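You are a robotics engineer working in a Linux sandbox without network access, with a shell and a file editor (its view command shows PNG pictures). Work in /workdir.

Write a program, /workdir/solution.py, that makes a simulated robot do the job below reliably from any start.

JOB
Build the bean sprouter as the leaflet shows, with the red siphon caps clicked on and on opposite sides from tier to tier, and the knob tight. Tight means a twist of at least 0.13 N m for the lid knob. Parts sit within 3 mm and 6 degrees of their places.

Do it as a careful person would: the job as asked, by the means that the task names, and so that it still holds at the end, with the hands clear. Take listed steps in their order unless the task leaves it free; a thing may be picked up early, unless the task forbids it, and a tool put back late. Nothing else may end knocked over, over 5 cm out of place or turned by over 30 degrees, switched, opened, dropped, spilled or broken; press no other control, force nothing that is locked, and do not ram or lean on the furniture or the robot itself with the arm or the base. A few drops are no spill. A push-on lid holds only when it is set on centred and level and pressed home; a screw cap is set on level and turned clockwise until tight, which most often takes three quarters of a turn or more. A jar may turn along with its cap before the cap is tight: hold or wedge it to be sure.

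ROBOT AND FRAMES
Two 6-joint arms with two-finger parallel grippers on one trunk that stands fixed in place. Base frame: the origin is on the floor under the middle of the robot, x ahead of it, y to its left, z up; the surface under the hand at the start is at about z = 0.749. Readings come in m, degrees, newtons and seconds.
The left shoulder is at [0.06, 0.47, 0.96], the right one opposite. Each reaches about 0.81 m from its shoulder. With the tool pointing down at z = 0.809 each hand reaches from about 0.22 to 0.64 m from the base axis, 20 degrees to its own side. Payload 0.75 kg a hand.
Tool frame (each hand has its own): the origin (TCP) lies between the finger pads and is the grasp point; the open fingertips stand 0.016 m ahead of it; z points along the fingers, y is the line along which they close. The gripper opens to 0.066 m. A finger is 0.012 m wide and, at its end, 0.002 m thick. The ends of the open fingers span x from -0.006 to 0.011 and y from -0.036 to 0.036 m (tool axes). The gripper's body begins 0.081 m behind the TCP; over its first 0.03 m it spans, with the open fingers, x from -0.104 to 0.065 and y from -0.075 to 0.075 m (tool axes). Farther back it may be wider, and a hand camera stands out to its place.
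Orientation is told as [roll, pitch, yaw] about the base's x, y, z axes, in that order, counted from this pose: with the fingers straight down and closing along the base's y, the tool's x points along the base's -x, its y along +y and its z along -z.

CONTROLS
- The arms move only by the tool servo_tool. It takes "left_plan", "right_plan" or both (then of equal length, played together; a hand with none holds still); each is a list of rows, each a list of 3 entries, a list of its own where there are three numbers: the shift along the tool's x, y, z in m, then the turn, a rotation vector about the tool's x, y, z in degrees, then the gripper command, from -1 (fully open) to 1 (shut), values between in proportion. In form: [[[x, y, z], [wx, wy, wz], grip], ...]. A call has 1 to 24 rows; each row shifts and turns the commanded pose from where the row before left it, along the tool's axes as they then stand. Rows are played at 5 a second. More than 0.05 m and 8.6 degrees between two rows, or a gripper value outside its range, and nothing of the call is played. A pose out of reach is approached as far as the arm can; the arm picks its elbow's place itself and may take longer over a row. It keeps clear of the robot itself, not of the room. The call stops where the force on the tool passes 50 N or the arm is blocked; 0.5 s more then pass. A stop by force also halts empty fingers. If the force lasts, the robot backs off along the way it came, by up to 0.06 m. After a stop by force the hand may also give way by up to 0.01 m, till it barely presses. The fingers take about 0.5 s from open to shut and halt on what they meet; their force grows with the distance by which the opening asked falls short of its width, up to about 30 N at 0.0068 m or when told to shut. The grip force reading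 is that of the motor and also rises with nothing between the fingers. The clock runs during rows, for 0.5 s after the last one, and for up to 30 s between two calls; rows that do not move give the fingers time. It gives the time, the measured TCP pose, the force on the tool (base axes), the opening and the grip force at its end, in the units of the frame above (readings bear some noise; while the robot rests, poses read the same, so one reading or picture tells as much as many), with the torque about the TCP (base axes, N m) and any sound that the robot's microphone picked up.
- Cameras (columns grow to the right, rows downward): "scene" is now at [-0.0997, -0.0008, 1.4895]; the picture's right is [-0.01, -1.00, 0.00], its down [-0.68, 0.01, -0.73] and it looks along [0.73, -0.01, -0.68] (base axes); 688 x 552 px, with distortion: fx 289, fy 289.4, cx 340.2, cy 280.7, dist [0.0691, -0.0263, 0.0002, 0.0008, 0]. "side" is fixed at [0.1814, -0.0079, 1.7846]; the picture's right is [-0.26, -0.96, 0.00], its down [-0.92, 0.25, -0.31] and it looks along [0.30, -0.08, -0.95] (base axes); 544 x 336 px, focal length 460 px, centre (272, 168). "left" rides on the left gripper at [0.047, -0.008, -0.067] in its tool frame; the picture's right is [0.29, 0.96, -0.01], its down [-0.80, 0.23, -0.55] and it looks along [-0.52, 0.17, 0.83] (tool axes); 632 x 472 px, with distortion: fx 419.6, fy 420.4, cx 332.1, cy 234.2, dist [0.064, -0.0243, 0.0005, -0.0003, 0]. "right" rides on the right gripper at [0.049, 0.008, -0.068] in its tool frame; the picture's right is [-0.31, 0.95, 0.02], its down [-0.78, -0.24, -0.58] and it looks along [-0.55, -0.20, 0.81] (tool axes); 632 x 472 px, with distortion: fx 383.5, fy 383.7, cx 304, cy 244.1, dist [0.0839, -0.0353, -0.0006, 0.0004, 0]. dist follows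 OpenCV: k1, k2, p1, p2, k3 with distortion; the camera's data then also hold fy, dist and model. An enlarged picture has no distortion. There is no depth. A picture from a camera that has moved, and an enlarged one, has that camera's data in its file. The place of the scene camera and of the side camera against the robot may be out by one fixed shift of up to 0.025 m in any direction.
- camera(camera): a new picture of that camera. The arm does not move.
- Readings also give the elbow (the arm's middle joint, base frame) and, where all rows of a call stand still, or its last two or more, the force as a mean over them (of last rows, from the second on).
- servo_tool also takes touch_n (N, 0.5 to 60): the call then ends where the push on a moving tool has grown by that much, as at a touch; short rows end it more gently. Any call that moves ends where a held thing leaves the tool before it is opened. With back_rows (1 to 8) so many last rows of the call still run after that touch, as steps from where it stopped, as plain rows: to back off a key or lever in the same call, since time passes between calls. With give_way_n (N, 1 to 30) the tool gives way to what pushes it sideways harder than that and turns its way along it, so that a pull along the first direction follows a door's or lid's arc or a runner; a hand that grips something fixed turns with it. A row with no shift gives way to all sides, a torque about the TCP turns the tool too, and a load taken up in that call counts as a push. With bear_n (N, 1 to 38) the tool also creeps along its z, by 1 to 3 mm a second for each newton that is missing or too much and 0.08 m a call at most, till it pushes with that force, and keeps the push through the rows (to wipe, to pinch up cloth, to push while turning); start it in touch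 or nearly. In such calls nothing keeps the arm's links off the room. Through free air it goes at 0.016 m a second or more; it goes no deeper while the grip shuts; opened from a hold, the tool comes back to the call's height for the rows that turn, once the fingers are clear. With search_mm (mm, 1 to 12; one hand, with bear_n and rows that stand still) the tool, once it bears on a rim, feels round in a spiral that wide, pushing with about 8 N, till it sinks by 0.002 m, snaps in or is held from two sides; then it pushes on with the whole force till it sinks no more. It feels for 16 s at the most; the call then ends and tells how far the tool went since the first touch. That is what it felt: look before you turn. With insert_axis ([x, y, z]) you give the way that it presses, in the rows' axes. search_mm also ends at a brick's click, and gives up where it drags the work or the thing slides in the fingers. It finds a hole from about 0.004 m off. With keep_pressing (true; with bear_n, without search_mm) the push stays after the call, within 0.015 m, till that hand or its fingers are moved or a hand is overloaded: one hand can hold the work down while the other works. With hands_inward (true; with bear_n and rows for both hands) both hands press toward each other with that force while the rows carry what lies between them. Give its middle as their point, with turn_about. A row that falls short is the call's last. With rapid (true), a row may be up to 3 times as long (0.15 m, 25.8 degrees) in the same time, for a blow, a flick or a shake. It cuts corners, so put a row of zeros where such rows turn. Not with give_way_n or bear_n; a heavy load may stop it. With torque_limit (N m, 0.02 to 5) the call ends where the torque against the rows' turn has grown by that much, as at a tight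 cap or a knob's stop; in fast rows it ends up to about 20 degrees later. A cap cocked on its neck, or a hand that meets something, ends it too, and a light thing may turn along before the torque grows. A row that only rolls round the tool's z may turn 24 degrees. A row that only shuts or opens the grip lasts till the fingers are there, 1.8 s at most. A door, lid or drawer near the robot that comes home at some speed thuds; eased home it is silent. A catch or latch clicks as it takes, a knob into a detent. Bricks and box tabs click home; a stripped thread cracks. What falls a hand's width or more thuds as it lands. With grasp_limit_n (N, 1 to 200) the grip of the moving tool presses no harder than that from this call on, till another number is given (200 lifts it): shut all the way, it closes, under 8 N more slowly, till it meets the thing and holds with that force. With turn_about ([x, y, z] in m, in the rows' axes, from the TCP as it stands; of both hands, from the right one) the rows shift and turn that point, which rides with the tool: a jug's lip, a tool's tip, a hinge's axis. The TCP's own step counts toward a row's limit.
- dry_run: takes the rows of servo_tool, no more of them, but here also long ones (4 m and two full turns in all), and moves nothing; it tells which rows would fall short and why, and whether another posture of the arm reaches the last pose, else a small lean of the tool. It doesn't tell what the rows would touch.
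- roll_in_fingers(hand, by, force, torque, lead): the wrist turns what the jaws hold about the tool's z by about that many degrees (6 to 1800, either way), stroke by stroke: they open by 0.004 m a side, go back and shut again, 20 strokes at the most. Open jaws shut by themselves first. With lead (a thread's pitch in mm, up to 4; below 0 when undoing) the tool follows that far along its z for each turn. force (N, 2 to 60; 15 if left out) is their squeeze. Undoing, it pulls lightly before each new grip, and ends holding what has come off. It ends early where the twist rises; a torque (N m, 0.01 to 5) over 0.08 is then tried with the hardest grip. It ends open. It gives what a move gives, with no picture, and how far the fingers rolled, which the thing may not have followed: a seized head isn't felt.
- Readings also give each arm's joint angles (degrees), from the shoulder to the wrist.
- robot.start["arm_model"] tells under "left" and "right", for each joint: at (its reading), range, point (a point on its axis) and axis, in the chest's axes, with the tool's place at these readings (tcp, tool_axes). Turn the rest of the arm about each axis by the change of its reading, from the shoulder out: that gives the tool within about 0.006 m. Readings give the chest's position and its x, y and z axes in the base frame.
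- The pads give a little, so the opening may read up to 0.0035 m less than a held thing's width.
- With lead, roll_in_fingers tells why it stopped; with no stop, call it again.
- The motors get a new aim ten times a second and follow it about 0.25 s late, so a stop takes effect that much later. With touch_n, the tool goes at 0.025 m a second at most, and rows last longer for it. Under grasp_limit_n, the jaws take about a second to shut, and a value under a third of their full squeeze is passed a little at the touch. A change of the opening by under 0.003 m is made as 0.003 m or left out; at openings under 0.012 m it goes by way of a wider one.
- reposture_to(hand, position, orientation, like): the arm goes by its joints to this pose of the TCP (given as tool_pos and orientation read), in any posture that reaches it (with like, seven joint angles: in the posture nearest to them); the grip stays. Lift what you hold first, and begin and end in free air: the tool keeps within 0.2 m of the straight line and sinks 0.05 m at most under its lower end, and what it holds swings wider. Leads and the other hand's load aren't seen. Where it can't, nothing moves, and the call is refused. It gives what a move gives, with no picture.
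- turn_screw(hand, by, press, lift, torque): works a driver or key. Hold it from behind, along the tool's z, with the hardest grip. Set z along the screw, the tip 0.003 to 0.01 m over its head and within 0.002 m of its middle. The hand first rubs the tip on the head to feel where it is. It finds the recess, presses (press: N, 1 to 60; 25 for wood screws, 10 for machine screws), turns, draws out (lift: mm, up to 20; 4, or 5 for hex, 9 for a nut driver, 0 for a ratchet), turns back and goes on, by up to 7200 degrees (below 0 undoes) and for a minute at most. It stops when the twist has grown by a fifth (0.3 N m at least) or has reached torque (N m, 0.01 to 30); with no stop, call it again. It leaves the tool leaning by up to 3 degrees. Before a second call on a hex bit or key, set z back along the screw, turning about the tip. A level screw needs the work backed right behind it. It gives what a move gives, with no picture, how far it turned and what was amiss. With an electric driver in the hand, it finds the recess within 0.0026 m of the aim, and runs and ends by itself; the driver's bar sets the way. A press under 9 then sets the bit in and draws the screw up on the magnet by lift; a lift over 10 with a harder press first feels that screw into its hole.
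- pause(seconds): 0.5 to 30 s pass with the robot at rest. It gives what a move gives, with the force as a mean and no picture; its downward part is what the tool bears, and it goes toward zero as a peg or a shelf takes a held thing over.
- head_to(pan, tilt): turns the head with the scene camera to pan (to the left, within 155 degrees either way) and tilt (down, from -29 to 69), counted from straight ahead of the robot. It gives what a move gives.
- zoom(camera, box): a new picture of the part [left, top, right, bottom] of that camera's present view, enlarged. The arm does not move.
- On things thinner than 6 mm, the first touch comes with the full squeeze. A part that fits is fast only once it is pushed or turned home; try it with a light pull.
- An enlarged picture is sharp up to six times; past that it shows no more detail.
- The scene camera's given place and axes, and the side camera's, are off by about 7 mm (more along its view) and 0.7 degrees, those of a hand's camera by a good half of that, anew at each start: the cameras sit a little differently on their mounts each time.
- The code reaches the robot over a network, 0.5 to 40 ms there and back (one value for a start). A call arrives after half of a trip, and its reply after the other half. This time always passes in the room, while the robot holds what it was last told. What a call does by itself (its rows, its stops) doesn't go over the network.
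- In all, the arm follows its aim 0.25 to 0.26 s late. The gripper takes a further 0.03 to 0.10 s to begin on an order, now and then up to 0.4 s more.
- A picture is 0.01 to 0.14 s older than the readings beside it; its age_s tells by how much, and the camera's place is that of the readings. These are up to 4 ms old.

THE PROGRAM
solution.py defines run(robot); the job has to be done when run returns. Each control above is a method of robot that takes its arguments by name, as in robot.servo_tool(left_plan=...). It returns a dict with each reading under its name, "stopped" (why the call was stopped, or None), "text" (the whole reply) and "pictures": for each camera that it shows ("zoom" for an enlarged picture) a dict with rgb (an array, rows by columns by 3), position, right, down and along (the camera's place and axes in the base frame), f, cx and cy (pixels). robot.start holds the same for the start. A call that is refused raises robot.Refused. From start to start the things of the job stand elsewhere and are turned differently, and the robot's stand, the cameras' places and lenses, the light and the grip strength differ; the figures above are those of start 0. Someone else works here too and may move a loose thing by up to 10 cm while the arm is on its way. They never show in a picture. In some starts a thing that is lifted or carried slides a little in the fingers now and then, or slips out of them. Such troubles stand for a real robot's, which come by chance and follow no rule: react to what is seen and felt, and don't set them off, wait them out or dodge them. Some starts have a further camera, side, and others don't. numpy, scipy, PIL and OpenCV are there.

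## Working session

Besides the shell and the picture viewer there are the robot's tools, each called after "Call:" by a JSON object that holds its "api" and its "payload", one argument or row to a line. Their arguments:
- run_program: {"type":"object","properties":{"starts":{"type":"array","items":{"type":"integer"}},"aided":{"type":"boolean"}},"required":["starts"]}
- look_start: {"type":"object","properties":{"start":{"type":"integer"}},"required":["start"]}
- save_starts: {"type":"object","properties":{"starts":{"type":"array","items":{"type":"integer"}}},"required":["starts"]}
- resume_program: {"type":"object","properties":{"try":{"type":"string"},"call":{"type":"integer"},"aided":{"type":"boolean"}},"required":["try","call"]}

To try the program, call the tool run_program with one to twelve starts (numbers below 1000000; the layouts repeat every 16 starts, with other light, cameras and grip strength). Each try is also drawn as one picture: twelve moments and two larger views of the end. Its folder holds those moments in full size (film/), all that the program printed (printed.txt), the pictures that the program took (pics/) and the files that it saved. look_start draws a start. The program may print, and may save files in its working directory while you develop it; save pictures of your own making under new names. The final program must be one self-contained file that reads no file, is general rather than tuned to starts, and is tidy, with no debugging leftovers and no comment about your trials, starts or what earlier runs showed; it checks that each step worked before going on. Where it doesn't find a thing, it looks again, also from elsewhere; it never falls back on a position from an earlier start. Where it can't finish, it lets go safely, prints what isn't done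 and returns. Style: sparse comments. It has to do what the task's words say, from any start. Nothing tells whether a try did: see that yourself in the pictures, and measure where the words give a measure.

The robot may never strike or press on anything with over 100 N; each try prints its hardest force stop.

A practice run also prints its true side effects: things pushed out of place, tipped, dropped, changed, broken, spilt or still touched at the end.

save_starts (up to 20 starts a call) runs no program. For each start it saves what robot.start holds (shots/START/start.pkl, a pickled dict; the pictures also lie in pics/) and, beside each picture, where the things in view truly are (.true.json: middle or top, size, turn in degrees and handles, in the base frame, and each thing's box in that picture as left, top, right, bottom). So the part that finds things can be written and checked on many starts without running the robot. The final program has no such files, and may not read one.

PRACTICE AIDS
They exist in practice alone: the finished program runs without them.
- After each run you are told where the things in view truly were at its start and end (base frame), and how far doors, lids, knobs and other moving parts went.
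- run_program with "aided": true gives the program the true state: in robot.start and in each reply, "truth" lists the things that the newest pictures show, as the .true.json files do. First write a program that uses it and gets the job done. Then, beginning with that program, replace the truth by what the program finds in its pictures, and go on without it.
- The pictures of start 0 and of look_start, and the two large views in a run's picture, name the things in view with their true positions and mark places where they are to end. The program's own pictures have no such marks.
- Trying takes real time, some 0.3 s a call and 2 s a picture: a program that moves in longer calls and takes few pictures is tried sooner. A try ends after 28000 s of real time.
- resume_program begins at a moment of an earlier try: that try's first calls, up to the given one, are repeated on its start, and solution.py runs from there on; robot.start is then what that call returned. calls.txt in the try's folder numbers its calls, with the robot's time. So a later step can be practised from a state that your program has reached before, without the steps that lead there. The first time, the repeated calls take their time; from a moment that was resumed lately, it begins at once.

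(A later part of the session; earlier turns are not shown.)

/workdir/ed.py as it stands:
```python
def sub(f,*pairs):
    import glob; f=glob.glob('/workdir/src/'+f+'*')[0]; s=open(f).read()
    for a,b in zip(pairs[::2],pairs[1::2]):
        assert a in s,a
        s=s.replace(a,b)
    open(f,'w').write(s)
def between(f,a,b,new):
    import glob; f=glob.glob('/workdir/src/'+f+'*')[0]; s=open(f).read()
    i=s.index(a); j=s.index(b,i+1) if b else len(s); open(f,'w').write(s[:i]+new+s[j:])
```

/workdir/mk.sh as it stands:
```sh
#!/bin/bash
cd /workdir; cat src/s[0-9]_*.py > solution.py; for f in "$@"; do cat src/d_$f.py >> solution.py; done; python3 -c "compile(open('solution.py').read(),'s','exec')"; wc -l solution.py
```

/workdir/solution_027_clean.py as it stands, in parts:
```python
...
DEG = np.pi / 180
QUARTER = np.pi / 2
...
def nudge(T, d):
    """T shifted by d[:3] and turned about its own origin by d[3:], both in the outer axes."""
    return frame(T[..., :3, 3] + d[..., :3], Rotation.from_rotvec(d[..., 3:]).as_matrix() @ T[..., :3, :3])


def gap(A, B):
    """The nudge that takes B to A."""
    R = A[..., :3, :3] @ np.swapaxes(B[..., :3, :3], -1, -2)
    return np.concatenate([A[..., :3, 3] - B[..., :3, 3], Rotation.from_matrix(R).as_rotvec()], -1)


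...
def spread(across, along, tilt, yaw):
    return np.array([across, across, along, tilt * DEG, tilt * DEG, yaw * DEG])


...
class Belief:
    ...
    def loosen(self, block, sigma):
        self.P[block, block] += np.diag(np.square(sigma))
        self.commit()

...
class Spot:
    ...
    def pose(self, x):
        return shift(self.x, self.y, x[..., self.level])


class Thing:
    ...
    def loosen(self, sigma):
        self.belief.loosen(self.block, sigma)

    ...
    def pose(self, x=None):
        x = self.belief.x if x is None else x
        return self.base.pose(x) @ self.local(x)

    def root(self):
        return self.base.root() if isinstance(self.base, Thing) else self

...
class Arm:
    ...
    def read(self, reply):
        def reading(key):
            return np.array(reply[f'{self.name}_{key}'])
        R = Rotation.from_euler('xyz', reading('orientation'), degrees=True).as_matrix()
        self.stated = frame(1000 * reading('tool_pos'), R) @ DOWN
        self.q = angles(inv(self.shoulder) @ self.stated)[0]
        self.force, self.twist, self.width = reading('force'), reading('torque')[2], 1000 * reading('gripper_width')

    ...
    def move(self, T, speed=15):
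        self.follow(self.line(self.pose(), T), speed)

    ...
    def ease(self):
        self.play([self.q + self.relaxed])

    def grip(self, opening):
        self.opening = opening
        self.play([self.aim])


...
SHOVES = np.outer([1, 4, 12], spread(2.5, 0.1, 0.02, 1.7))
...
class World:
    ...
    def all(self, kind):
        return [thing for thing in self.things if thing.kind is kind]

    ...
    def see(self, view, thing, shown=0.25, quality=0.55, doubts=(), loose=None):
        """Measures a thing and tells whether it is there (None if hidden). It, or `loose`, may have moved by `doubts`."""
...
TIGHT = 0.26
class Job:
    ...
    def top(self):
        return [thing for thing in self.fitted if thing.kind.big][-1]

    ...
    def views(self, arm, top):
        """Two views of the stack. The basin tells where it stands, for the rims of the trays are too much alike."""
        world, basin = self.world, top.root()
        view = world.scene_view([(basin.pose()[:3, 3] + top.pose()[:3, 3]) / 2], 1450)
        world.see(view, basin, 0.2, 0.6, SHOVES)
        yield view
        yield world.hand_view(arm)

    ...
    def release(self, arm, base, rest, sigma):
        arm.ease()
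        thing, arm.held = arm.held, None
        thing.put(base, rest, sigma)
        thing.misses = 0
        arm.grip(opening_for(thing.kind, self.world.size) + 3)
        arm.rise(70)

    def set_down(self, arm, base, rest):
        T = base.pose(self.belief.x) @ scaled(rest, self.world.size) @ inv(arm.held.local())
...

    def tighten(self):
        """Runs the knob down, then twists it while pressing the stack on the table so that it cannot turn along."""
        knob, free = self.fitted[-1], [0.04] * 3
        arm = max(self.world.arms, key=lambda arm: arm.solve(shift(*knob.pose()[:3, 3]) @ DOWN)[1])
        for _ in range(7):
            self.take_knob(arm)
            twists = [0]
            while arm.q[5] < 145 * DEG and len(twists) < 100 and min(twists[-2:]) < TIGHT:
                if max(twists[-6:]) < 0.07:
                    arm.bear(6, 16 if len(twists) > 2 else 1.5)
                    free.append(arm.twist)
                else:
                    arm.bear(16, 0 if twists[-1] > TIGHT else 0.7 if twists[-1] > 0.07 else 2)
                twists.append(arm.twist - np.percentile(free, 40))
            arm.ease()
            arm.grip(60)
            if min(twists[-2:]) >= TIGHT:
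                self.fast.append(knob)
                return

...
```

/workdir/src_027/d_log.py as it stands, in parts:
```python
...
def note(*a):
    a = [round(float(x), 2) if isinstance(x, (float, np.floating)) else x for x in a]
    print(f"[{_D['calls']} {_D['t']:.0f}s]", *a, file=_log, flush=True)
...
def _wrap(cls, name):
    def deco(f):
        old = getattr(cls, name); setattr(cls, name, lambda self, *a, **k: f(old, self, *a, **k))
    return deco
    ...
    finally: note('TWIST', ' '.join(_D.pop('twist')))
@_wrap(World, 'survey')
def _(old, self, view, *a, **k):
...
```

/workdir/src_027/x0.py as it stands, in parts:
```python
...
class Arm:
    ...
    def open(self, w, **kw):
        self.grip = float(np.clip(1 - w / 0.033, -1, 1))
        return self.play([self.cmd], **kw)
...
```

View /workdir/pics/m.png

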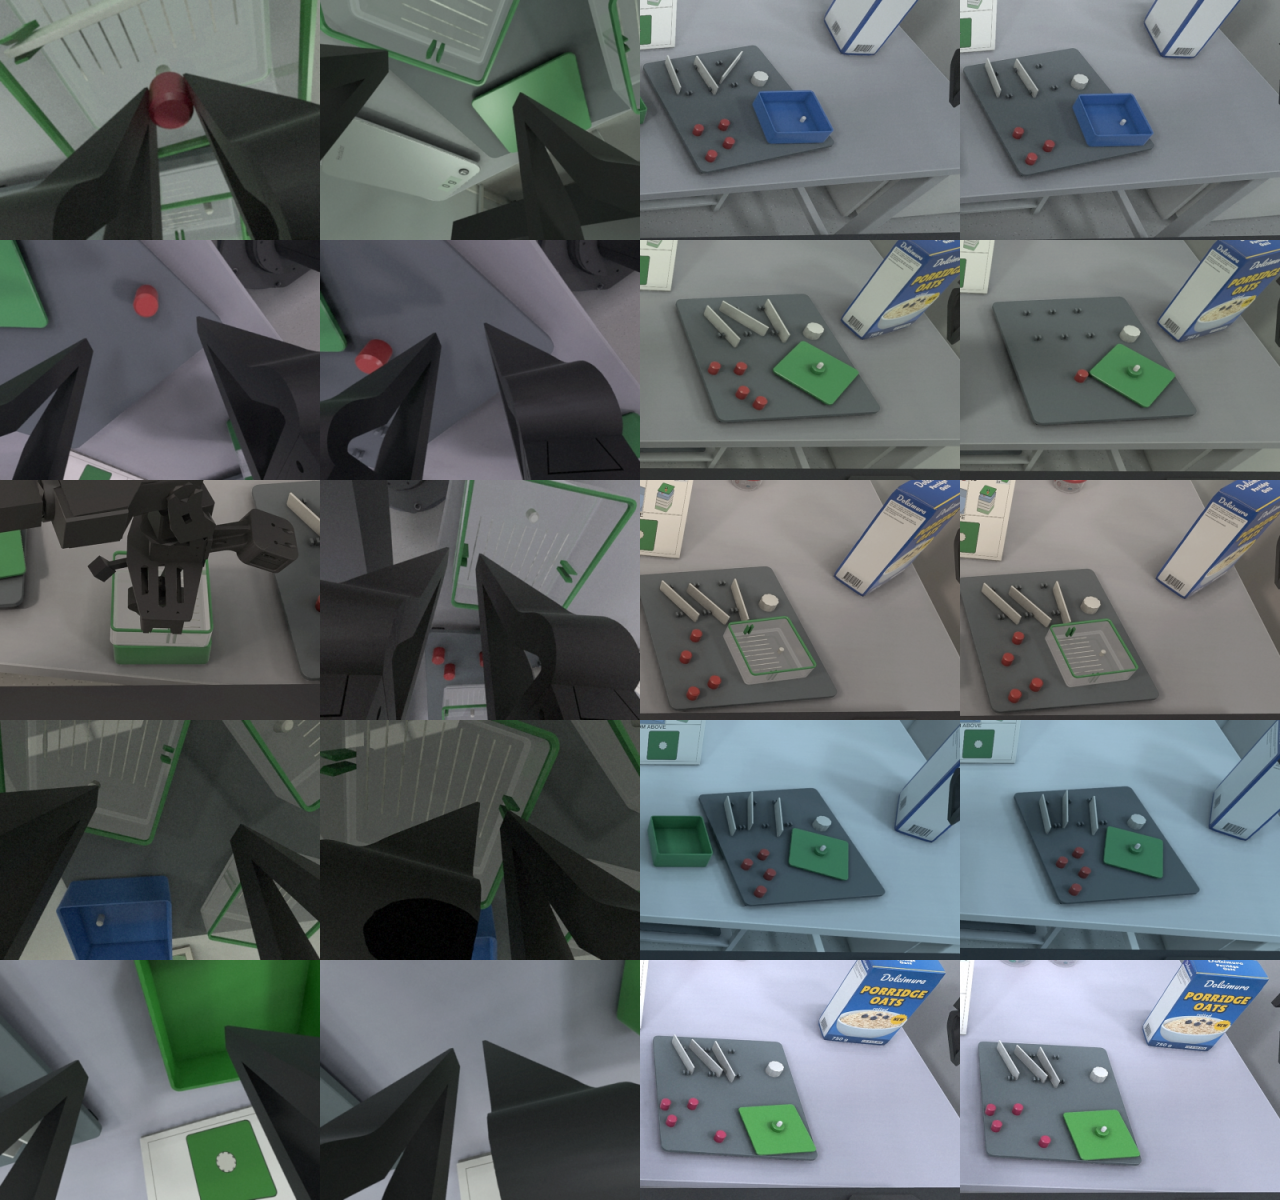

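```bash
cd /workdir && python3 - <<'EOF'
exec(open('ed.py').read())
sub('s7', """            arm.ease()
            arm.grip(60)
            if min(twists[-2:]) >= TIGHT:
                self.fast.append(knob)
                return
""", """            arm.ease()
            if min(twists[-2:]) >= TIGHT:
                self.fast.append(knob)
                self.square_up(arm)
            arm.grip(60)
            if knob in self.fast:
                return
""", """    def tighten(self):
""", '''    def square_up(self, arm):
        """The tiers have play: brings the lid back in line with the basin, by the gripped knob."""
        lid, basin = self.top, self.top.root()
        for _ in range(4):
            basin.loosen(SHOVES[0])
            lid.loosen(SHOVES[0])
            view = next(self.views(arm, lid))
            if not all(self.world.see(view, thing, 0.15, 0.7, SHOVES) for thing in (basin, lid)):
                return
            off = gap(basin.pose(), lid.pose()) * [1, 1, 0, 0, 0, 1]
            off[5] -= QUARTER * round(off[5] / QUARTER)
            if norm(off[:2]) < 1.2 and abs(off[5]) < 2.5 * DEG:
                return
            arm.move(nudge(arm.pose(), np.clip(0.7 * off, -SHOVES[0], SHOVES[0])))

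    def tighten(self):
''')
sub('d_log', "@_wrap(World, 'survey')", """@_wrap(Job, 'square_up')
def _(old, self, arm):
    note('SQUARE'); _D['trace'] = (arm.pose(), [])
    try: return old(self, arm)
    finally: note('SQUARED', ' '.join(_D.pop('trace')[1]), gap(self.top.root().pose(), self.top.pose()) / spread(1, 1, 1, 1), 'twist', arm.twist)
@_wrap(World, 'survey')""")
EOF
./mk.sh log
```

```text
1505 solution.py
```

Call:
{"api": "run_program", "payload": {
  "starts": [76,82,85,89,95],
  "aided": true
}}

```text
start 76: the program ran to its end; ended at 759 s after 745 calls; force stops 0; side effects: none; picture: runs/030_start76/film.png
truly, at the start (base frame, m): sprouter basin middle [0.434, 0.033, 0.773], turned 30.0 degrees; seed tray middle [0.316, -0.364, 0.791], turned -82.0 degrees; seed divider middle [0.437, -0.237, 0.783], turned -58.0 degrees; seed tray middle [0.386, 0.322, 0.793], turned -171.0 degrees; seed divider middle [0.429, -0.288, 0.783], turned 123.0 degrees; seed tray middle [0.54, 0.355, 0.793], turned 81.0 degrees; seed divider middle [0.432, -0.349, 0.783], turned 90.0 degrees; water tank middle [0.53, 0.204, 0.793], turned -72.0 degrees; sprouter lid middle [0.401, 0.192, 0.788], turned 102.0 degrees; siphon cap middle [0.237, -0.228, 0.78], turned -32.0 degrees; siphon cap middle [0.258, -0.267, 0.78], turned 123.0 degrees; siphon cap middle [0.31, -0.229, 0.78], turned 138.0 degrees; siphon cap middle [0.356, -0.255, 0.78], turned -36.0 degrees; lid knob middle [0.433, -0.404, 0.78], turned -10.0 degrees; fittings board middle [0.378, -0.317, 0.764], turned -85.0 degrees; seed tray board middle [0.465, 0.269, 0.761], turned -87.0 degrees
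truly, at the end (base frame, m): sprouter basin middle [0.298, -0.028, 0.773], turned 87.0 degrees; seed tray middle [0.297, -0.028, 0.848], turned -93.0 degrees; seed divider middle [0.299, -0.016, 0.848], turned -93.0 degrees; seed tray middle [0.297, -0.028, 0.812], turned 87.0 degrees; seed divider middle [0.297, -0.04, 0.883], turned 86.0 degrees; seed tray middle [0.297, -0.028, 0.883], turned 86.0 degrees; seed divider middle [0.297, -0.039, 0.812], turned 87.0 degrees; water tank middle [0.297, -0.028, 0.919], turned -94.0 degrees; sprouter lid middle [0.298, -0.028, 0.949], turned 86.0 degrees; siphon cap middle [0.295, -0.056, 0.916], turned -31.0 degrees; siphon cap middle [0.299, 0.0, 0.881], turned 132.0 degrees; siphon cap middle [0.296, -0.055, 0.845], turned 154.0 degrees; siphon cap middle [0.299, 0.0, 0.809], turned -9.0 degrees; lid knob middle [0.298, -0.028, 0.964], turned 130.0 degrees; kitchen scale tare button middle [0.402, 0.589, 0.769], slid to -0.0 (shut 0.0, open 0.002); porridge oats box middle [0.535, -0.647, 0.866], turned -57.0 degrees
truly, parts that move: kitchen scale tare button slides from 0 (shut) to 2 (open) mm: -0 at the start, -0 to -0 on the way, -0 at the end
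Setback: the basin is not where it was
The sprouter is built.

start 82: the program ran to its end; ended at 803 s after 787 calls; force stops 0; side effects: none; picture: runs/030_start82/film.png
truly, at the start (base frame, m): sprouter basin middle [0.426, -0.062, 0.765], turned 164.0 degrees; seed tray middle [0.333, 0.175, 0.783], turned 70.0 degrees; seed divider middle [0.475, -0.224, 0.775], turned 86.0 degrees; seed tray middle [0.477, 0.322, 0.783], turned 158.0 degrees; seed divider middle [0.447, -0.279, 0.775], turned -52.0 degrees; seed tray middle [0.325, 0.323, 0.783], turned 98.0 degrees; seed divider middle [0.456, -0.353, 0.775], turned 89.0 degrees; water tank middle [0.485, 0.185, 0.783], turned -18.0 degrees; sprouter lid middle [0.326, -0.364, 0.778], turned 75.0 degrees; siphon cap middle [0.302, -0.17, 0.772], turned -86.0 degrees; siphon cap middle [0.288, -0.255, 0.772], turned -53.0 degrees; siphon cap middle [0.352, -0.178, 0.772], turned 95.0 degrees; siphon cap middle [0.37, -0.222, 0.772], turned -52.0 degrees; lid knob middle [0.46, -0.402, 0.772], turned 78.0 degrees; fittings board middle [0.395, -0.3, 0.756], turned -94.0 degrees; seed tray board middle [0.409, 0.248, 0.751], turned -97.0 degrees
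truly, at the end (base frame, m): sprouter basin middle [0.308, -0.025, 0.765], turned 179.0 degrees; seed tray middle [0.308, -0.026, 0.805], turned 89.0 degrees; seed divider middle [0.308, -0.038, 0.805], turned 89.0 degrees; seed tray middle [0.308, -0.026, 0.877], turned 88.0 degrees; seed divider middle [0.309, -0.038, 0.877], turned -92.0 degrees; seed tray middle [0.308, -0.026, 0.841], turned -92.0 degrees; seed divider middle [0.309, -0.014, 0.841], turned 88.0 degrees; water tank middle [0.308, -0.026, 0.914], turned -92.0 degrees; sprouter lid middle [0.308, -0.026, 0.944], turned 88.0 degrees; siphon cap middle [0.309, 0.002, 0.874], turned -81.0 degrees; siphon cap middle [0.307, -0.054, 0.838], turned -39.0 degrees; siphon cap middle [0.309, 0.002, 0.802], turned 109.0 degrees; siphon cap middle [0.307, -0.054, 0.911], turned -38.0 degrees; lid knob middle [0.308, -0.026, 0.959], turned 116.0 degrees; kitchen scale tare button middle [0.332, 0.543, 0.76], slid to -0.0 (shut 0.0, open 0.002); kitchen scale middle [0.42, 0.594, 0.75], turned -92.0 degrees
truly, parts that move: kitchen scale tare button slides from 0 (shut) to 2 (open) mm: -0 at the start, -0 to -0 on the way, -0 at the end
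Setback: the left arm was stopped: stopped in row 7 (left hand): the held thing left the tool; the commanded pose is now the measured one
Setback: the right arm was stopped: stopped in row 7 (right hand): the held thing left the tool; the commanded pose is now the measured one
Setback: the lid is not seen over the water tank
The sprouter is built.

start 85: the program ran to its end; ended at 867 s after 803 calls; force stops 0; side effects: none; picture: runs/030_start85/film.png
truly, at the start (base frame, m): sprouter basin middle [0.523, -0.116, 0.772], turned 44.0 degrees; seed tray middle [0.363, 0.111, 0.789], turned 105.0 degrees; seed divider middle [0.573, -0.301, 0.782], turned 99.0 degrees; seed tray middle [0.344, 0.245, 0.789], turned -160.0 degrees; seed divider middle [0.579, -0.338, 0.782], turned 109.0 degrees; seed tray middle [0.515, 0.132, 0.789], turned 3.0 degrees; seed divider middle [0.578, -0.407, 0.782], turned -115.0 degrees; water tank middle [0.494, 0.289, 0.789], turned -160.0 degrees; sprouter lid middle [0.419, -0.428, 0.785], turned 70.0 degrees; siphon cap middle [0.367, -0.262, 0.779], turned -34.0 degrees; siphon cap middle [0.362, -0.315, 0.779], turned 10.0 degrees; siphon cap middle [0.424, -0.277, 0.779], turned -91.0 degrees; siphon cap middle [0.43, -0.333, 0.779], turned -1.0 degrees; lid knob middle [0.566, -0.446, 0.779], turned 84.0 degrees; fittings board middle [0.493, -0.377, 0.762], turned -85.0 degrees; seed tray board middle [0.427, 0.197, 0.757], turned -84.0 degrees
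truly, at the end (base frame, m): sprouter basin middle [0.348, -0.066, 0.772], turned 82.0 degrees; seed tray middle [0.347, -0.067, 0.813], turned -98.0 degrees; seed divider middle [0.346, -0.079, 0.851], turned 82.0 degrees; seed tray middle [0.347, -0.067, 0.851], turned 82.0 degrees; seed divider middle [0.349, -0.055, 0.89], turned 81.0 degrees; seed tray middle [0.346, -0.067, 0.89], turned -99.0 degrees; seed divider middle [0.35, -0.054, 0.813], turned -98.0 degrees; water tank middle [0.346, -0.067, 0.928], turned 81.0 degrees; sprouter lid middle [0.347, -0.066, 0.96], turned 81.0 degrees; siphon cap middle [0.343, -0.096, 0.81], turned -20.0 degrees; siphon cap middle [0.351, -0.037, 0.925], turned 27.0 degrees; siphon cap middle [0.351, -0.037, 0.848], turned -67.0 degrees; siphon cap middle [0.342, -0.097, 0.886], turned 90.0 degrees; lid knob middle [0.347, -0.066, 0.976], turned 16.0 degrees; kitchen scale tare button middle [0.318, 0.494, 0.765], slid to -0.0 (shut 0.0, open 0.002); kitchen scale middle [0.398, 0.558, 0.755], turned -84.0 degrees
truly, parts that move: kitchen scale tare button slides from 0 (shut) to 2 (open) mm: -0 at the start, -0 to -0 on the way, -0 at the end
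Setback: the siphon cap is not where it was
The sprouter is built.

start 89: the program ran to its end; ended at 912 s after 918 calls; force stops 0; side effects: none; picture: runs/030_start89/film.png
truly, at the start (base frame, m): sprouter basin middle [0.469, -0.155, 0.777], turned -163.0 degrees; seed tray middle [0.515, 0.222, 0.795], turned 166.0 degrees; seed divider middle [0.543, -0.307, 0.787], turned 112.0 degrees; seed tray middle [0.387, 0.234, 0.795], turned -112.0 degrees; seed divider middle [0.513, -0.372, 0.787], turned 123.0 degrees; seed tray middle [0.515, 0.082, 0.795], turned -56.0 degrees; seed divider middle [0.55, -0.404, 0.787], turned 112.0 degrees; water tank middle [0.38, -0.457, 0.794], turned -129.0 degrees; sprouter lid middle [0.371, 0.085, 0.79], turned 93.0 degrees; siphon cap middle [0.335, -0.311, 0.784], turned -55.0 degrees; siphon cap middle [0.369, -0.357, 0.784], turned -11.0 degrees; siphon cap middle [0.405, -0.309, 0.784], turned 82.0 degrees; siphon cap middle [0.4, -0.338, 0.784], turned -21.0 degrees; lid knob middle [0.521, -0.492, 0.784], turned 59.0 degrees; seed tray board middle [0.451, 0.163, 0.764], turned -99.0 degrees; fittings board middle [0.46, -0.404, 0.769], turned -83.0 degrees
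truly, at the end (base frame, m): sprouter basin middle [0.355, -0.089, 0.777], turned 158.0 degrees; seed tray middle [0.357, -0.089, 0.887], turned 158.0 degrees; seed divider middle [0.348, -0.086, 0.851], turned 158.0 degrees; seed tray middle [0.36, -0.091, 0.818], turned 158.0 degrees; seed divider middle [0.37, -0.095, 0.818], turned 158.0 degrees; seed tray middle [0.359, -0.09, 0.852], turned -22.0 degrees; seed divider middle [0.368, -0.093, 0.887], turned 158.0 degrees; water tank middle [0.356, -0.089, 0.921], turned -22.0 degrees; sprouter lid middle [0.355, -0.088, 0.95], turned 68.0 degrees; siphon cap middle [0.336, -0.081, 0.813], turned -41.0 degrees; siphon cap middle [0.381, -0.099, 0.92], turned 9.0 degrees; siphon cap middle [0.384, -0.1, 0.851], turned 137.0 degrees; siphon cap middle [0.333, -0.079, 0.882], turned -38.0 degrees; lid knob middle [0.354, -0.088, 0.964], turned 108.0 degrees; kitchen scale tare button middle [0.351, 0.463, 0.773], slid to -0.0 (shut 0.0, open 0.002); kitchen scale middle [0.437, 0.518, 0.763], turned -90.0 degrees
truly, parts that move: kitchen scale tare button slides from 0 (shut) to 2 (open) mm: -0 at the start, -0 to -0 on the way, -0 at the end
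Setback: the right arm was stopped: stopped in row 5 (right hand): the held thing left the tool; the commanded pose is now the measured one
Setback: the divider does not sit in its place
Setback: the fingers did not get round the divider
Setback: the divider is not where it was
Setback: the water tank is not where it was
The sprouter is built.

start 95: the program ran to its end; ended at 819 s after 799 calls; force stops 0; side effects: none; picture: runs/030_start95/film.png
truly, at the start (base frame, m): sprouter basin middle [0.454, -0.054, 0.777], turned 9.0 degrees; seed tray middle [0.385, 0.127, 0.796], turned 90.0 degrees; seed divider middle [0.503, -0.175, 0.786], turned 64.0 degrees; seed tray middle [0.356, 0.273, 0.796], turned -163.0 degrees; seed divider middle [0.524, -0.224, 0.786], turned 97.0 degrees; seed tray middle [0.502, 0.293, 0.796], turned 160.0 degrees; seed divider middle [0.53, -0.272, 0.786], turned 83.0 degrees; water tank middle [0.516, 0.149, 0.796], turned -156.0 degrees; sprouter lid middle [0.383, -0.322, 0.788], turned 177.0 degrees; siphon cap middle [0.356, -0.163, 0.783], turned 156.0 degrees; siphon cap middle [0.357, -0.232, 0.783], turned 128.0 degrees; siphon cap middle [0.403, -0.142, 0.783], turned -70.0 degrees; siphon cap middle [0.413, -0.201, 0.783], turned 159.0 degrees; lid knob middle [0.498, -0.342, 0.783], turned -89.0 degrees; seed tray board middle [0.44, 0.218, 0.765], turned -79.0 degrees; fittings board middle [0.458, -0.259, 0.768], turned -83.0 degrees
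truly, at the end (base frame, m): sprouter basin middle [0.336, -0.034, 0.777], turned -1.0 degrees; seed tray middle [0.336, -0.035, 0.813], turned -91.0 degrees; seed divider middle [0.336, -0.024, 0.813], turned 89.0 degrees; seed tray middle [0.336, -0.035, 0.88], turned -92.0 degrees; seed divider middle [0.335, -0.046, 0.846], turned 88.0 degrees; seed tray middle [0.336, -0.035, 0.846], turned 88.0 degrees; seed divider middle [0.336, -0.024, 0.88], turned 88.0 degrees; water tank middle [0.336, -0.035, 0.913], turned 87.0 degrees; sprouter lid middle [0.336, -0.034, 0.942], turned 178.0 degrees; siphon cap middle [0.337, -0.009, 0.911], turned 158.0 degrees; siphon cap middle [0.335, -0.061, 0.877], turned 134.0 degrees; siphon cap middle [0.336, -0.061, 0.81], turned -55.0 degrees; siphon cap middle [0.337, -0.009, 0.844], turned -175.0 degrees; lid knob middle [0.336, -0.034, 0.955], turned -89.0 degrees; kitchen scale tare button middle [0.347, 0.591, 0.773], slid to -0.0 (shut 0.0, open 0.002); kitchen scale middle [0.432, 0.648, 0.763], turned -89.0 degrees
truly, parts that move: kitchen scale tare button slides from 0 (shut) to 2 (open) mm: -0 at the start, -0 to -0 on the way, -0 at the end
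Setback: the seed tray is not where it was
The sprouter is built.
```

```bash
cd /workdir && ls runs* 2>/dev/null | tail -5; ls | head -100; cat ev.sh lg.sh
```

```text
030_start76
030_start82
030_start85
030_start89
030_start95
b1.py
bd.py
c1.pkl
c1.py
c2.py
c3.py
ed.py
ev.sh
f1.py
f2.py
f3.py
f4.py
g1.pkl
g1.py
g2.py
g3.pkl
g3.py
g4.py
g5.py
k1.py
k12.pkl
k2.py
k3.py
k4.py
k6.pkl
lg.sh
lib.py
look.py
mk.sh
mont.py
p1.py
p2.py
pics
rel.py
runs
sb.py
shots
sl.sh
solution.py
solution_021_clean.py
solution_025_clean.py
solution_027_clean.py
src
src_019
src_021
src_022
src_027
start0
t1.py
t2.py
t3.py
tw.sh
unused.py
vw.py
w1.py
w2.py
w3.py
w4.py
w5.py
#!/bin/bash
# ev.sh RUN [N] : main events
grep -E "FETCH|PLACED|AFTER|PRINT|EXTRA|SURVEY" runs/$1*/log.txt | sed -E 's/^\[([0-9]+) [0-9]+s\]/\1/; s/seed |siphon |water |Setback: //g; s/ +/ /g; s/\[ /[/g; s/votes.*//; s/(AFTER[^]]*\]).*/\1/; s/size [0-9.]+ //; s/([0-9]\.[0-9])[0-9]+/\1/g' | cut -c1-130 | awk -v a=${2:-0} -v b=${3:-9999} '$1>=a&&$1<=b'
#!/bin/bash
# lg.sh RUN FROM TO [grep -v pattern] : compact log between call numbers
awk -F'[][ ]' -v a=$2 -v b=$3 '/^\[/{n=$2} n>=a&&n<=b' runs/$1*/log.txt | grep -v -E "${4:-^$}" | sed -E 's/^\[([0-9]+) [0-9]+s\]/\1/; s/seed |siphon |water //g; s/ z \[[0-9., ]*\]$//; s/true-est/T/; s/ +/ /g; s/\[ /[/g' | cut -c1-${W:-330}
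```

```bash
cd /workdir && cat src/s7*.py
```

```text
# ---------------------------------------------------------------- the job

ORDER = (BASIN, *3 * (TRAY, DIVIDER, CAP), TANK, CAP, LID, KNOB)
RESTS = {TRAY: shift(z=TIER), TANK: shift(z=TIER), LID: shift(z=3), KNOB: shift(z=31),
         DIVIDER: shift(SLOT, 0, -8), CAP: shift(SPOUT[0], 0, -14)}
ENTRY = {TRAY: 6, TANK: 6, LID: 7, KNOB: 10, DIVIDER: 34, CAP: 11}
PECKS = ((0, 0), (0, 0), (1.3, 1.3), (-1.3, -1.3), (1.3, -1.3), (-1.3, 1.3))
TIGHT = 0.26


class Job:
    def __init__(self, robot):
        self.world = World(robot)
        self.belief = self.world.belief
        self.fitted, self.fast = [], []
        self.site = self.origin = None

    @property
    def top(self):
        return [thing for thing in self.fitted if thing.kind.big][-1]

    def loose(self, kind):
        return [thing for thing in self.world.all(kind) if thing not in self.fitted]

    def travel(self, arm, T):
        top = max([830] + [thing.hull()[:, 2].max() for thing in self.world.things if thing.base not in self.world.arms])
        arm.travel(T, top + 90)

    def park(self, arm):
        home = shift(270, 520 * arm.side, 1050) @ DOWN
        if norm(gap(arm.pose(), home)[:3]) > 80:
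            self.travel(arm, home)

    def engage(self, arm, T):
        for other in self.world.arms:
            if other is not arm:
                self.park(other)
        self.travel(arm, T)

    def views(self, arm, top):
        """Two views of the stack. The basin tells where it stands, for the rims of the trays are too much alike."""
        world, basin = self.world, top.root()
        view = world.scene_view([(basin.pose()[:3, 3] + top.pose()[:3, 3]) / 2], 1450)
        world.see(view, basin, 0.2, 0.6, SHOVES)
        yield view
        yield world.hand_view(arm)

    def calibrate(self, arm):
        world = self.world
        own = [thing for thing in world.things if arm.side * (thing.pose()[1, 3] + 80) > 0 and thing.kind is not BASIN]
        groups = [[thing] for thing in own if thing.kind.big] + [[t for t in own if t.kind is k] for k in (CAP, DIVIDER)]
        targets = [np.mean([thing.pose()[:3, 3] for thing in group], 0) for group in groups + [world.all(BASIN)] if group]
        brightest = 0
        for k, target in enumerate(targets or [vector(420, 250 * arm.side, 780)]):
            self.engage(arm, vantage(arm, target, (150, 100, 120)[k % 3], (0, 70, -70, 20, -50)[k % 5]))
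            view = world.hand_view(arm)
            brightest = np.maximum(brightest, view.rgb.max(2))
            for thing in sorted(world.things, key=lambda thing: norm(thing.pose()[:3, 3] - target))[:7]:
                world.see(view, thing, 0.4 if thing.kind.big else 0.8, 0.8)
        world.see_fingers(view, brightest)

    def search(self):
        """Looks for the missing parts with the hands' cameras, from several places."""
        world = self.world
        for thing in world.missing.copy():
            middle, radius = world.haunt(thing)
            for way in np.array([(0, 0), (0, 0.5), (0, -0.5), (-0.5, 0), (0.5, 0)]):
                if thing in world.missing:
                    point = vector(*np.clip(middle + radius * way, (300, -400), (540, 400)), 780)
                    arm = min((arm for arm in world.arms if not arm.held),
                              key=lambda arm: norm(arm.shoulder[:3, 3] - point))
                    arm.opening = 66
                    self.engage(arm, vantage(arm, point, 230, 0))
                    world.survey(world.hand_view(arm))
        for thing in world.missing:
            thing.misses += 1

    def note_drop(self, arm):
        """A part that slipped out over the stack is first looked for on it."""
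        thing, arm.held = arm.held, None
        off = gap(thing.pose(), self.top.pose()) if self.fitted and thing.kind.big else None
        if off is None or norm(off[:2]) > 60:
            self.world.lose(thing)
        else:
            thing.put(self.top, RESTS[thing.kind] @ turn(z=QUARTER * round(off[5] / QUARTER)), TUMBLES[0])
            thing.misses = 1

    def take_stock(self):
        """After a mishap: clears the view and checks where everything is."""
        world = self.world
        for arm in world.arms:
            arm.grip(0 if arm.held else arm.width + 10)
            if arm.held and arm.width < 0.5:
                self.note_drop(arm)
            self.park(arm)
            if arm.held:
                self.belief.reset(arm.held.block, SLIPS[0])
                world.see(world.hand_view(arm), arm.held, 0.05, 0.5, SLIPS)
        view = world.table_view()
        if self.fitted and not world.see(view, self.fitted[0], 0.2, 0.6, SHOVES) and len(self.fitted) == 1:
            self.fitted.clear()
        for thing in world.things.copy():
            if thing in self.fitted or thing.base in world.arms:
                continue
            if thing.misses > 1:
                world.ghosts.append((thing.kind, thing.pose()[:2, 3]))
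                world.lose(thing)
            elif thing.kind.big or thing.base not in self.fitted:
                seen = world.see(view, thing, 0.4, 0.65, TUMBLES)
                if not seen and (thing.misses or seen is not None):
                    world.lose(thing)
        world.survey(view)
        self.search()

    def confirm(self, arm, thing):
        thing.loosen(spread(0.7, 0.3, 0.15, 0.7))
        if not self.world.see(self.world.hand_view(arm), thing, 0.06, 0.55, SHOVES[:1]):
            thing.misses += 1
            raise Trouble(f'the {thing.kind.name} is not where it was')

    def fetch(self, plan):
        world, arm, thing, kind = self.world, plan.arm, plan.thing, plan.thing.kind
        side, hold = thing.votes.argmax(), thing.key() @ plan.hold

        def target(height=0):
            return shift(z=height) @ thing.pose() @ hold
        arm.opening = 66
        self.engage(arm, target(HOVER + 10))
        self.confirm(arm, thing)
        arm.opening = opening_for(kind, world.size)
        arm.lower(target(24), 12, 9)
        self.confirm(arm, thing)
        thing.misses = 0
        arm.settle(target(), 1.2)
        if arm.lower(target(), 7, 9) > 4:
            raise Trouble(f'the fingers did not get round the {kind.name}')
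        arm.grip(0)
        if not (0.6 < arm.width < 5 if kind in (BASIN, TRAY, TANK, DIVIDER) else 12 < arm.width):
            arm.grip(opening_for(kind, world.size))
            raise Trouble(f'the fingers missed the {kind.name}')
        self.origin = thing.base, thing.rest @ turn(z=QUARTER * side)
        off = gap(inv(arm.pose()) @ target() @ PINCH, PINCH) * [1, 0, 1, 0, 1, kind is LID]
        thing.put(arm, scaled(nudge(PINCH, off) @ inv(plan.hold @ PINCH), 1 / world.size), GRIP_DOUBT, PINCH)
        thing.votes, arm.held = np.roll(thing.votes, -side), thing
        arm.rise(50)
        world.see(world.hand_view(arm), thing, 0.05, 0.5, SLIPS)

    def sight(self, arm, base):
        """Measures the held part against what it goes on."""
        world, thing = self.world, arm.held
        base.root().loosen(0.6 * PLAY)
        base.loosen(0.6 * PLAY)
        thing.loosen(0.3 * SLIPS[0])
        seen = [(world.see(view, thing, 0.05, 0.45, SLIPS if view.arm or thing.kind.big else ()),
                 world.see(view, base, 0.08, 0.5, SHOVES[:1])) for view in self.views(arm, base)]
        if arm.width < 0.5 or not thing.misses and any(False in part and not any(part) for part in zip(*seen)):
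            thing.misses += 1
            raise Trouble(f'the {thing.kind.name} is not seen over the {base.kind.name}')

    def release(self, arm, base, rest, sigma):
        arm.ease()
        thing, arm.held = arm.held, None
        thing.put(base, rest, sigma)
        thing.misses = 0
        arm.grip(opening_for(thing.kind, self.world.size) + 3)
        arm.rise(70)

    def set_down(self, arm, base, rest):
        T = base.pose(self.belief.x) @ scaled(rest, self.world.size) @ inv(arm.held.local())
        self.engage(arm, shift(z=HOVER) @ T)
        arm.lower(shift(z=9) @ T, 12, 8)
        arm.lower(shift(z=-25) @ T, 3, 6, 28)
        self.release(arm, base, rest, spread(4, 0.1, 0.05, 3))

    def insert(self, arm, base, rest):
        """Lowers the held part into its seat; where it catches, lifts it and tries a little aside."""
        thing, kind = arm.held, arm.held.kind
        entry = ENTRY[kind] * self.world.size

        def target(height=0, aside=(0, 0)):
            return base.pose() @ shift(*aside, height) @ scaled(rest, self.world.size) @ inv(thing.local())
        self.engage(arm, target(entry + 35))
        self.sight(arm, base)
        for attempt, aside in enumerate(PECKS[:3 if kind.big else None]):
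            if attempt:
                arm.ease()
                arm.rise(entry + 20 - left)
            if arm.lower(target(entry + 8), 10, 8) > 3:
                raise Trouble(f'something is in the way of the {kind.name}')
            arm.settle(target(), 1.2)
            self.sight(arm, base)
            arm.lower(target(entry + 2.5, aside), 2.5, 8)
            arm.settle(target(0, aside), 0.7)
            left = arm.lower(target(-6, aside), 2.5, 7, 6 + min(entry - 3, 20)) - 6
            if left < (3.5 if kind.big else 6):
                return
        if not kind.big or left > 9:
            arm.ease()
            raise Trouble(f'the {kind.name} does not go in')

    def inspect(self, arm, thing):
        """Checks that a part which was let go sits in its place."""
        world, kind, seen = self.world, thing.kind, False
        thing.root().loosen(SHOVES[0] * (1 if kind in (CAP, KNOB) else 0.4))
        if kind is not BASIN:
            thing.base.loosen(PLAY)
        for view in self.views(arm, thing):
            if not kind.big:
                world.see(view, thing.base, 0.15, 0.55, SHOVES[:1])
            if kind.big or view.arm:
                seen = world.see(view, thing, 0.15, 0.55, TUMBLES) or seen
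        corners = moved(thing.local(), kind.body) - moved(scaled(thing.rest, world.size), kind.body)
        high, aside = corners[:, 2].max(), norm(corners.mean(0)[:2])
        if not seen or high > (4 if kind.big else 7) or aside > (15 if kind is BASIN else 4):
            raise Trouble(f'the {kind.name} does not sit in its place')

    def tamp(self, arm, cap):
        """Until the cap has clicked, presses on it with the tips of the shut fingers."""
        above = arm.pose()
        tip = shift(3.8 - 4.9 * np.clip(above[2, 0] / 0.07, -1, 1), 0, 15)
        for _ in range(4):
            if arm.clicked:
                break
            self.inspect(arm, cap)
            T = frame(cap.pose()[:3, 3], above[:3, :3]) @ inv(tip)
            arm.grip(0)
            with contextlib.suppress(Trouble):
                arm.lower(shift(z=7) @ T, 10, 8)
                arm.settle(T, 1)
                arm.lower(shift(z=-6) @ T, 2.5, 7, 9)
                arm.press(45, 6)
                arm.ease()
            self.travel(arm, above)
            arm.grip(40)
        if arm.clicked:
            self.fast.append(cap)

    def choose_tier(self):
        """The next tray or the tank, and its rest: the choice that leaves the easiest carries."""
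        world, kind = self.world, ORDER[len(self.fitted)]
        tiers = self.loose(TRAY) + self.loose(TANK)
        rests = RESTS[kind] @ turn(z=QUARTER * np.arange(4))
        firsts = range(4) if self.top.kind is BASIN else [2]
        cost = {(thing, k): Plan(world, thing, shift(z=TIER) @ self.top.pose() @ rests[k]).cost
                for thing in tiers for k in {*firsts, 0}}
        orders = [(*trays, *self.loose(TANK)) for trays in itertools.permutations(self.loose(TRAY))]
        orders = [order for order in orders if order[0] in self.due(kind)]
        order, first = min(itertools.product(orders, firsts),
                           key=lambda c: sum(cost[thing, (c[1] + 2 * k) % 4] for k, thing in enumerate(c[0])))
        return [order[0]], rests[first]

    def due(self, kind):
        """The parts that may come next; one that is in hand or on the stack goes first."""
        things = self.loose(kind)
        if not things:
            raise Trouble(f'no {kind.name} was found')
        return [thing for thing in things if not isinstance(thing.base, Spot)] or things

    def fit_next(self):
        world, kind = self.world, ORDER[len(self.fitted)]
        for arm in world.arms:
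            if arm.held and arm.held.kind is not kind:
                self.set_down(arm, *self.origin)
        things = self.due(kind)
        if kind is BASIN:
            base, rest = self.site, shift(z=BASIN.height)
        else:
            base, rest = self.top, RESTS[kind]
        if kind in (TRAY, TANK):
            things, rest = self.choose_tier()
        place = base.pose(self.belief.x) @ scaled(rest, world.size)
        plan = min((Plan(world, thing, place) for thing in things), key=lambda plan: plan.cost)
        arm, thing = plan.arm, plan.thing
        if plan.cost > 1000:
            if arm.held:
                self.set_down(arm, *self.origin)
            raise Trouble(f'the {kind.name} cannot be brought to its place')
        if not arm.held:
            self.fetch(plan)
        if kind is BASIN:
            self.set_down(arm, base, rest @ plan.spin)
        else:
            arm.clicked = False
            self.insert(arm, base, rest @ plan.spin)
            if kind is CAP:
                arm.press(34, 3)
            self.release(arm, base, rest @ plan.spin, spread(0.6, 1 if kind.big else 3, 0.7, 0.7))
        (self.tamp if kind is CAP else self.inspect)(arm, thing)
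        if kind in (TRAY, TANK) and (plan.spin @ thing.key())[0, 0] < 0.5:
            raise Trouble(f'the {kind.name} still has to be turned')
        self.fitted.append(thing)

    def take_knob(self, arm):
        """Grips the knob with the wrist wound back."""
        world, lid, knob = self.world, self.top, self.fitted[-1]

        def target(height=0):
            T = shift(*knob.pose()[:3, 3] + height * UP) @ DOWN
            return T @ turn(z=-150 * DEG - arm.solve(T)[0][5])
        self.engage(arm, target(50))
        lid.root().loosen(SHOVES[0])
        lid.loosen(spread(0.7, 0.1, 0.05, 3))
        knob.loosen(spread(0.2, 1, 0.2, 0.2))
        view = world.hand_view(arm)
        world.see(view, lid, 0.15, 0.55, SHOVES, lid.root())
        if not world.see(view, knob):
            raise Trouble('the lid knob is not on its stud')
        arm.opening = opening_for(KNOB, world.size) + 4
        arm.lower(target(24), 12, 9)
        arm.settle(target(), 1)
        if arm.lower(target(1), 7, 9) > 4:
            raise Trouble('the fingers did not get round the lid knob')
        arm.settle(target(), 0.8)
        arm.grip(0)
        arm.relaxed = arm.aim - arm.q

    def square_up(self, arm):
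        """The tiers have play: brings the lid back in line with the basin, by the gripped knob."""
        lid, basin = self.top, self.top.root()
        for _ in range(4):
            basin.loosen(SHOVES[0])
            lid.loosen(SHOVES[0])
            view = next(self.views(arm, lid))
            if not all(self.world.see(view, thing, 0.15, 0.7, SHOVES) for thing in (basin, lid)):
                return
            off = gap(basin.pose(), lid.pose()) * [1, 1, 0, 0, 0, 1]
            off[5] -= QUARTER * round(off[5] / QUARTER)
            if norm(off[:2]) < 1.2 and abs(off[5]) < 2.5 * DEG:
                return
            arm.move(nudge(arm.pose(), np.clip(0.7 * off, -SHOVES[0], SHOVES[0])))

    def tighten(self):
        """Runs the knob down, then twists it while pressing the stack on the table so that it cannot turn along."""
        knob, free = self.fitted[-1], [0.04] * 3
        arm = max(self.world.arms, key=lambda arm: arm.solve(shift(*knob.pose()[:3, 3]) @ DOWN)[1])
        for _ in range(7):
            self.take_knob(arm)
            twists = [0]
            while arm.q[5] < 145 * DEG and len(twists) < 100 and min(twists[-2:]) < TIGHT:
                if max(twists[-6:]) < 0.07:
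                    arm.bear(6, 16 if len(twists) > 2 else 1.5)
                    free.append(arm.twist)
                else:
                    arm.bear(16, 0 if twists[-1] > TIGHT else 0.7 if twists[-1] > 0.07 else 2)
                twists.append(arm.twist - np.percentile(free, 40))
            arm.ease()
            if min(twists[-2:]) >= TIGHT:
                self.fast.append(knob)
                self.square_up(arm)
            arm.grip(60)
            if knob in self.fast:
                return

    def prepare(self):
        world = self.world
        for arm in world.arms:
            self.park(arm)
        view = world.table_view()
        world.survey(view)
        for arm in world.arms:
            self.calibrate(arm)
        self.search()
        self.due(BASIN)
        self.site = Spot(TABLE, *building_site(world, view)[:2])

    def build(self):
        for _ in range(16):
            try:
                if self.site is None:
                    self.prepare()
                else:
                    self.take_stock()
                while len(self.fitted) < len(ORDER):
                    self.fit_next()
                if self.fitted[-1] not in self.fast:
                    self.tighten()
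                return
            except (Trouble, self.world.robot.Refused) as trouble:
                print(f'Setback: {trouble}')

    def withdraw(self):
        for arm in 2 * self.world.arms:
            with contextlib.suppress(Trouble, self.world.robot.Refused):
                if arm.held:
                    self.set_down(arm, *self.origin)
                self.park(arm)

    def undone(self):
        return ([f'fasten the {thing.kind.name} (part {k})' for k, thing in enumerate(self.fitted, 1)
                 if thing.kind in (CAP, KNOB) and thing not in self.fast]
                + [f'fit the {kind.name}' for kind in ORDER[len(self.fitted):]])


def run(robot):
    job = Job(robot)
    job.build()
    job.withdraw()
    print('Not done: ' + ', '.join(job.undone()) if job.undone() else 'The sprouter is built.')
```

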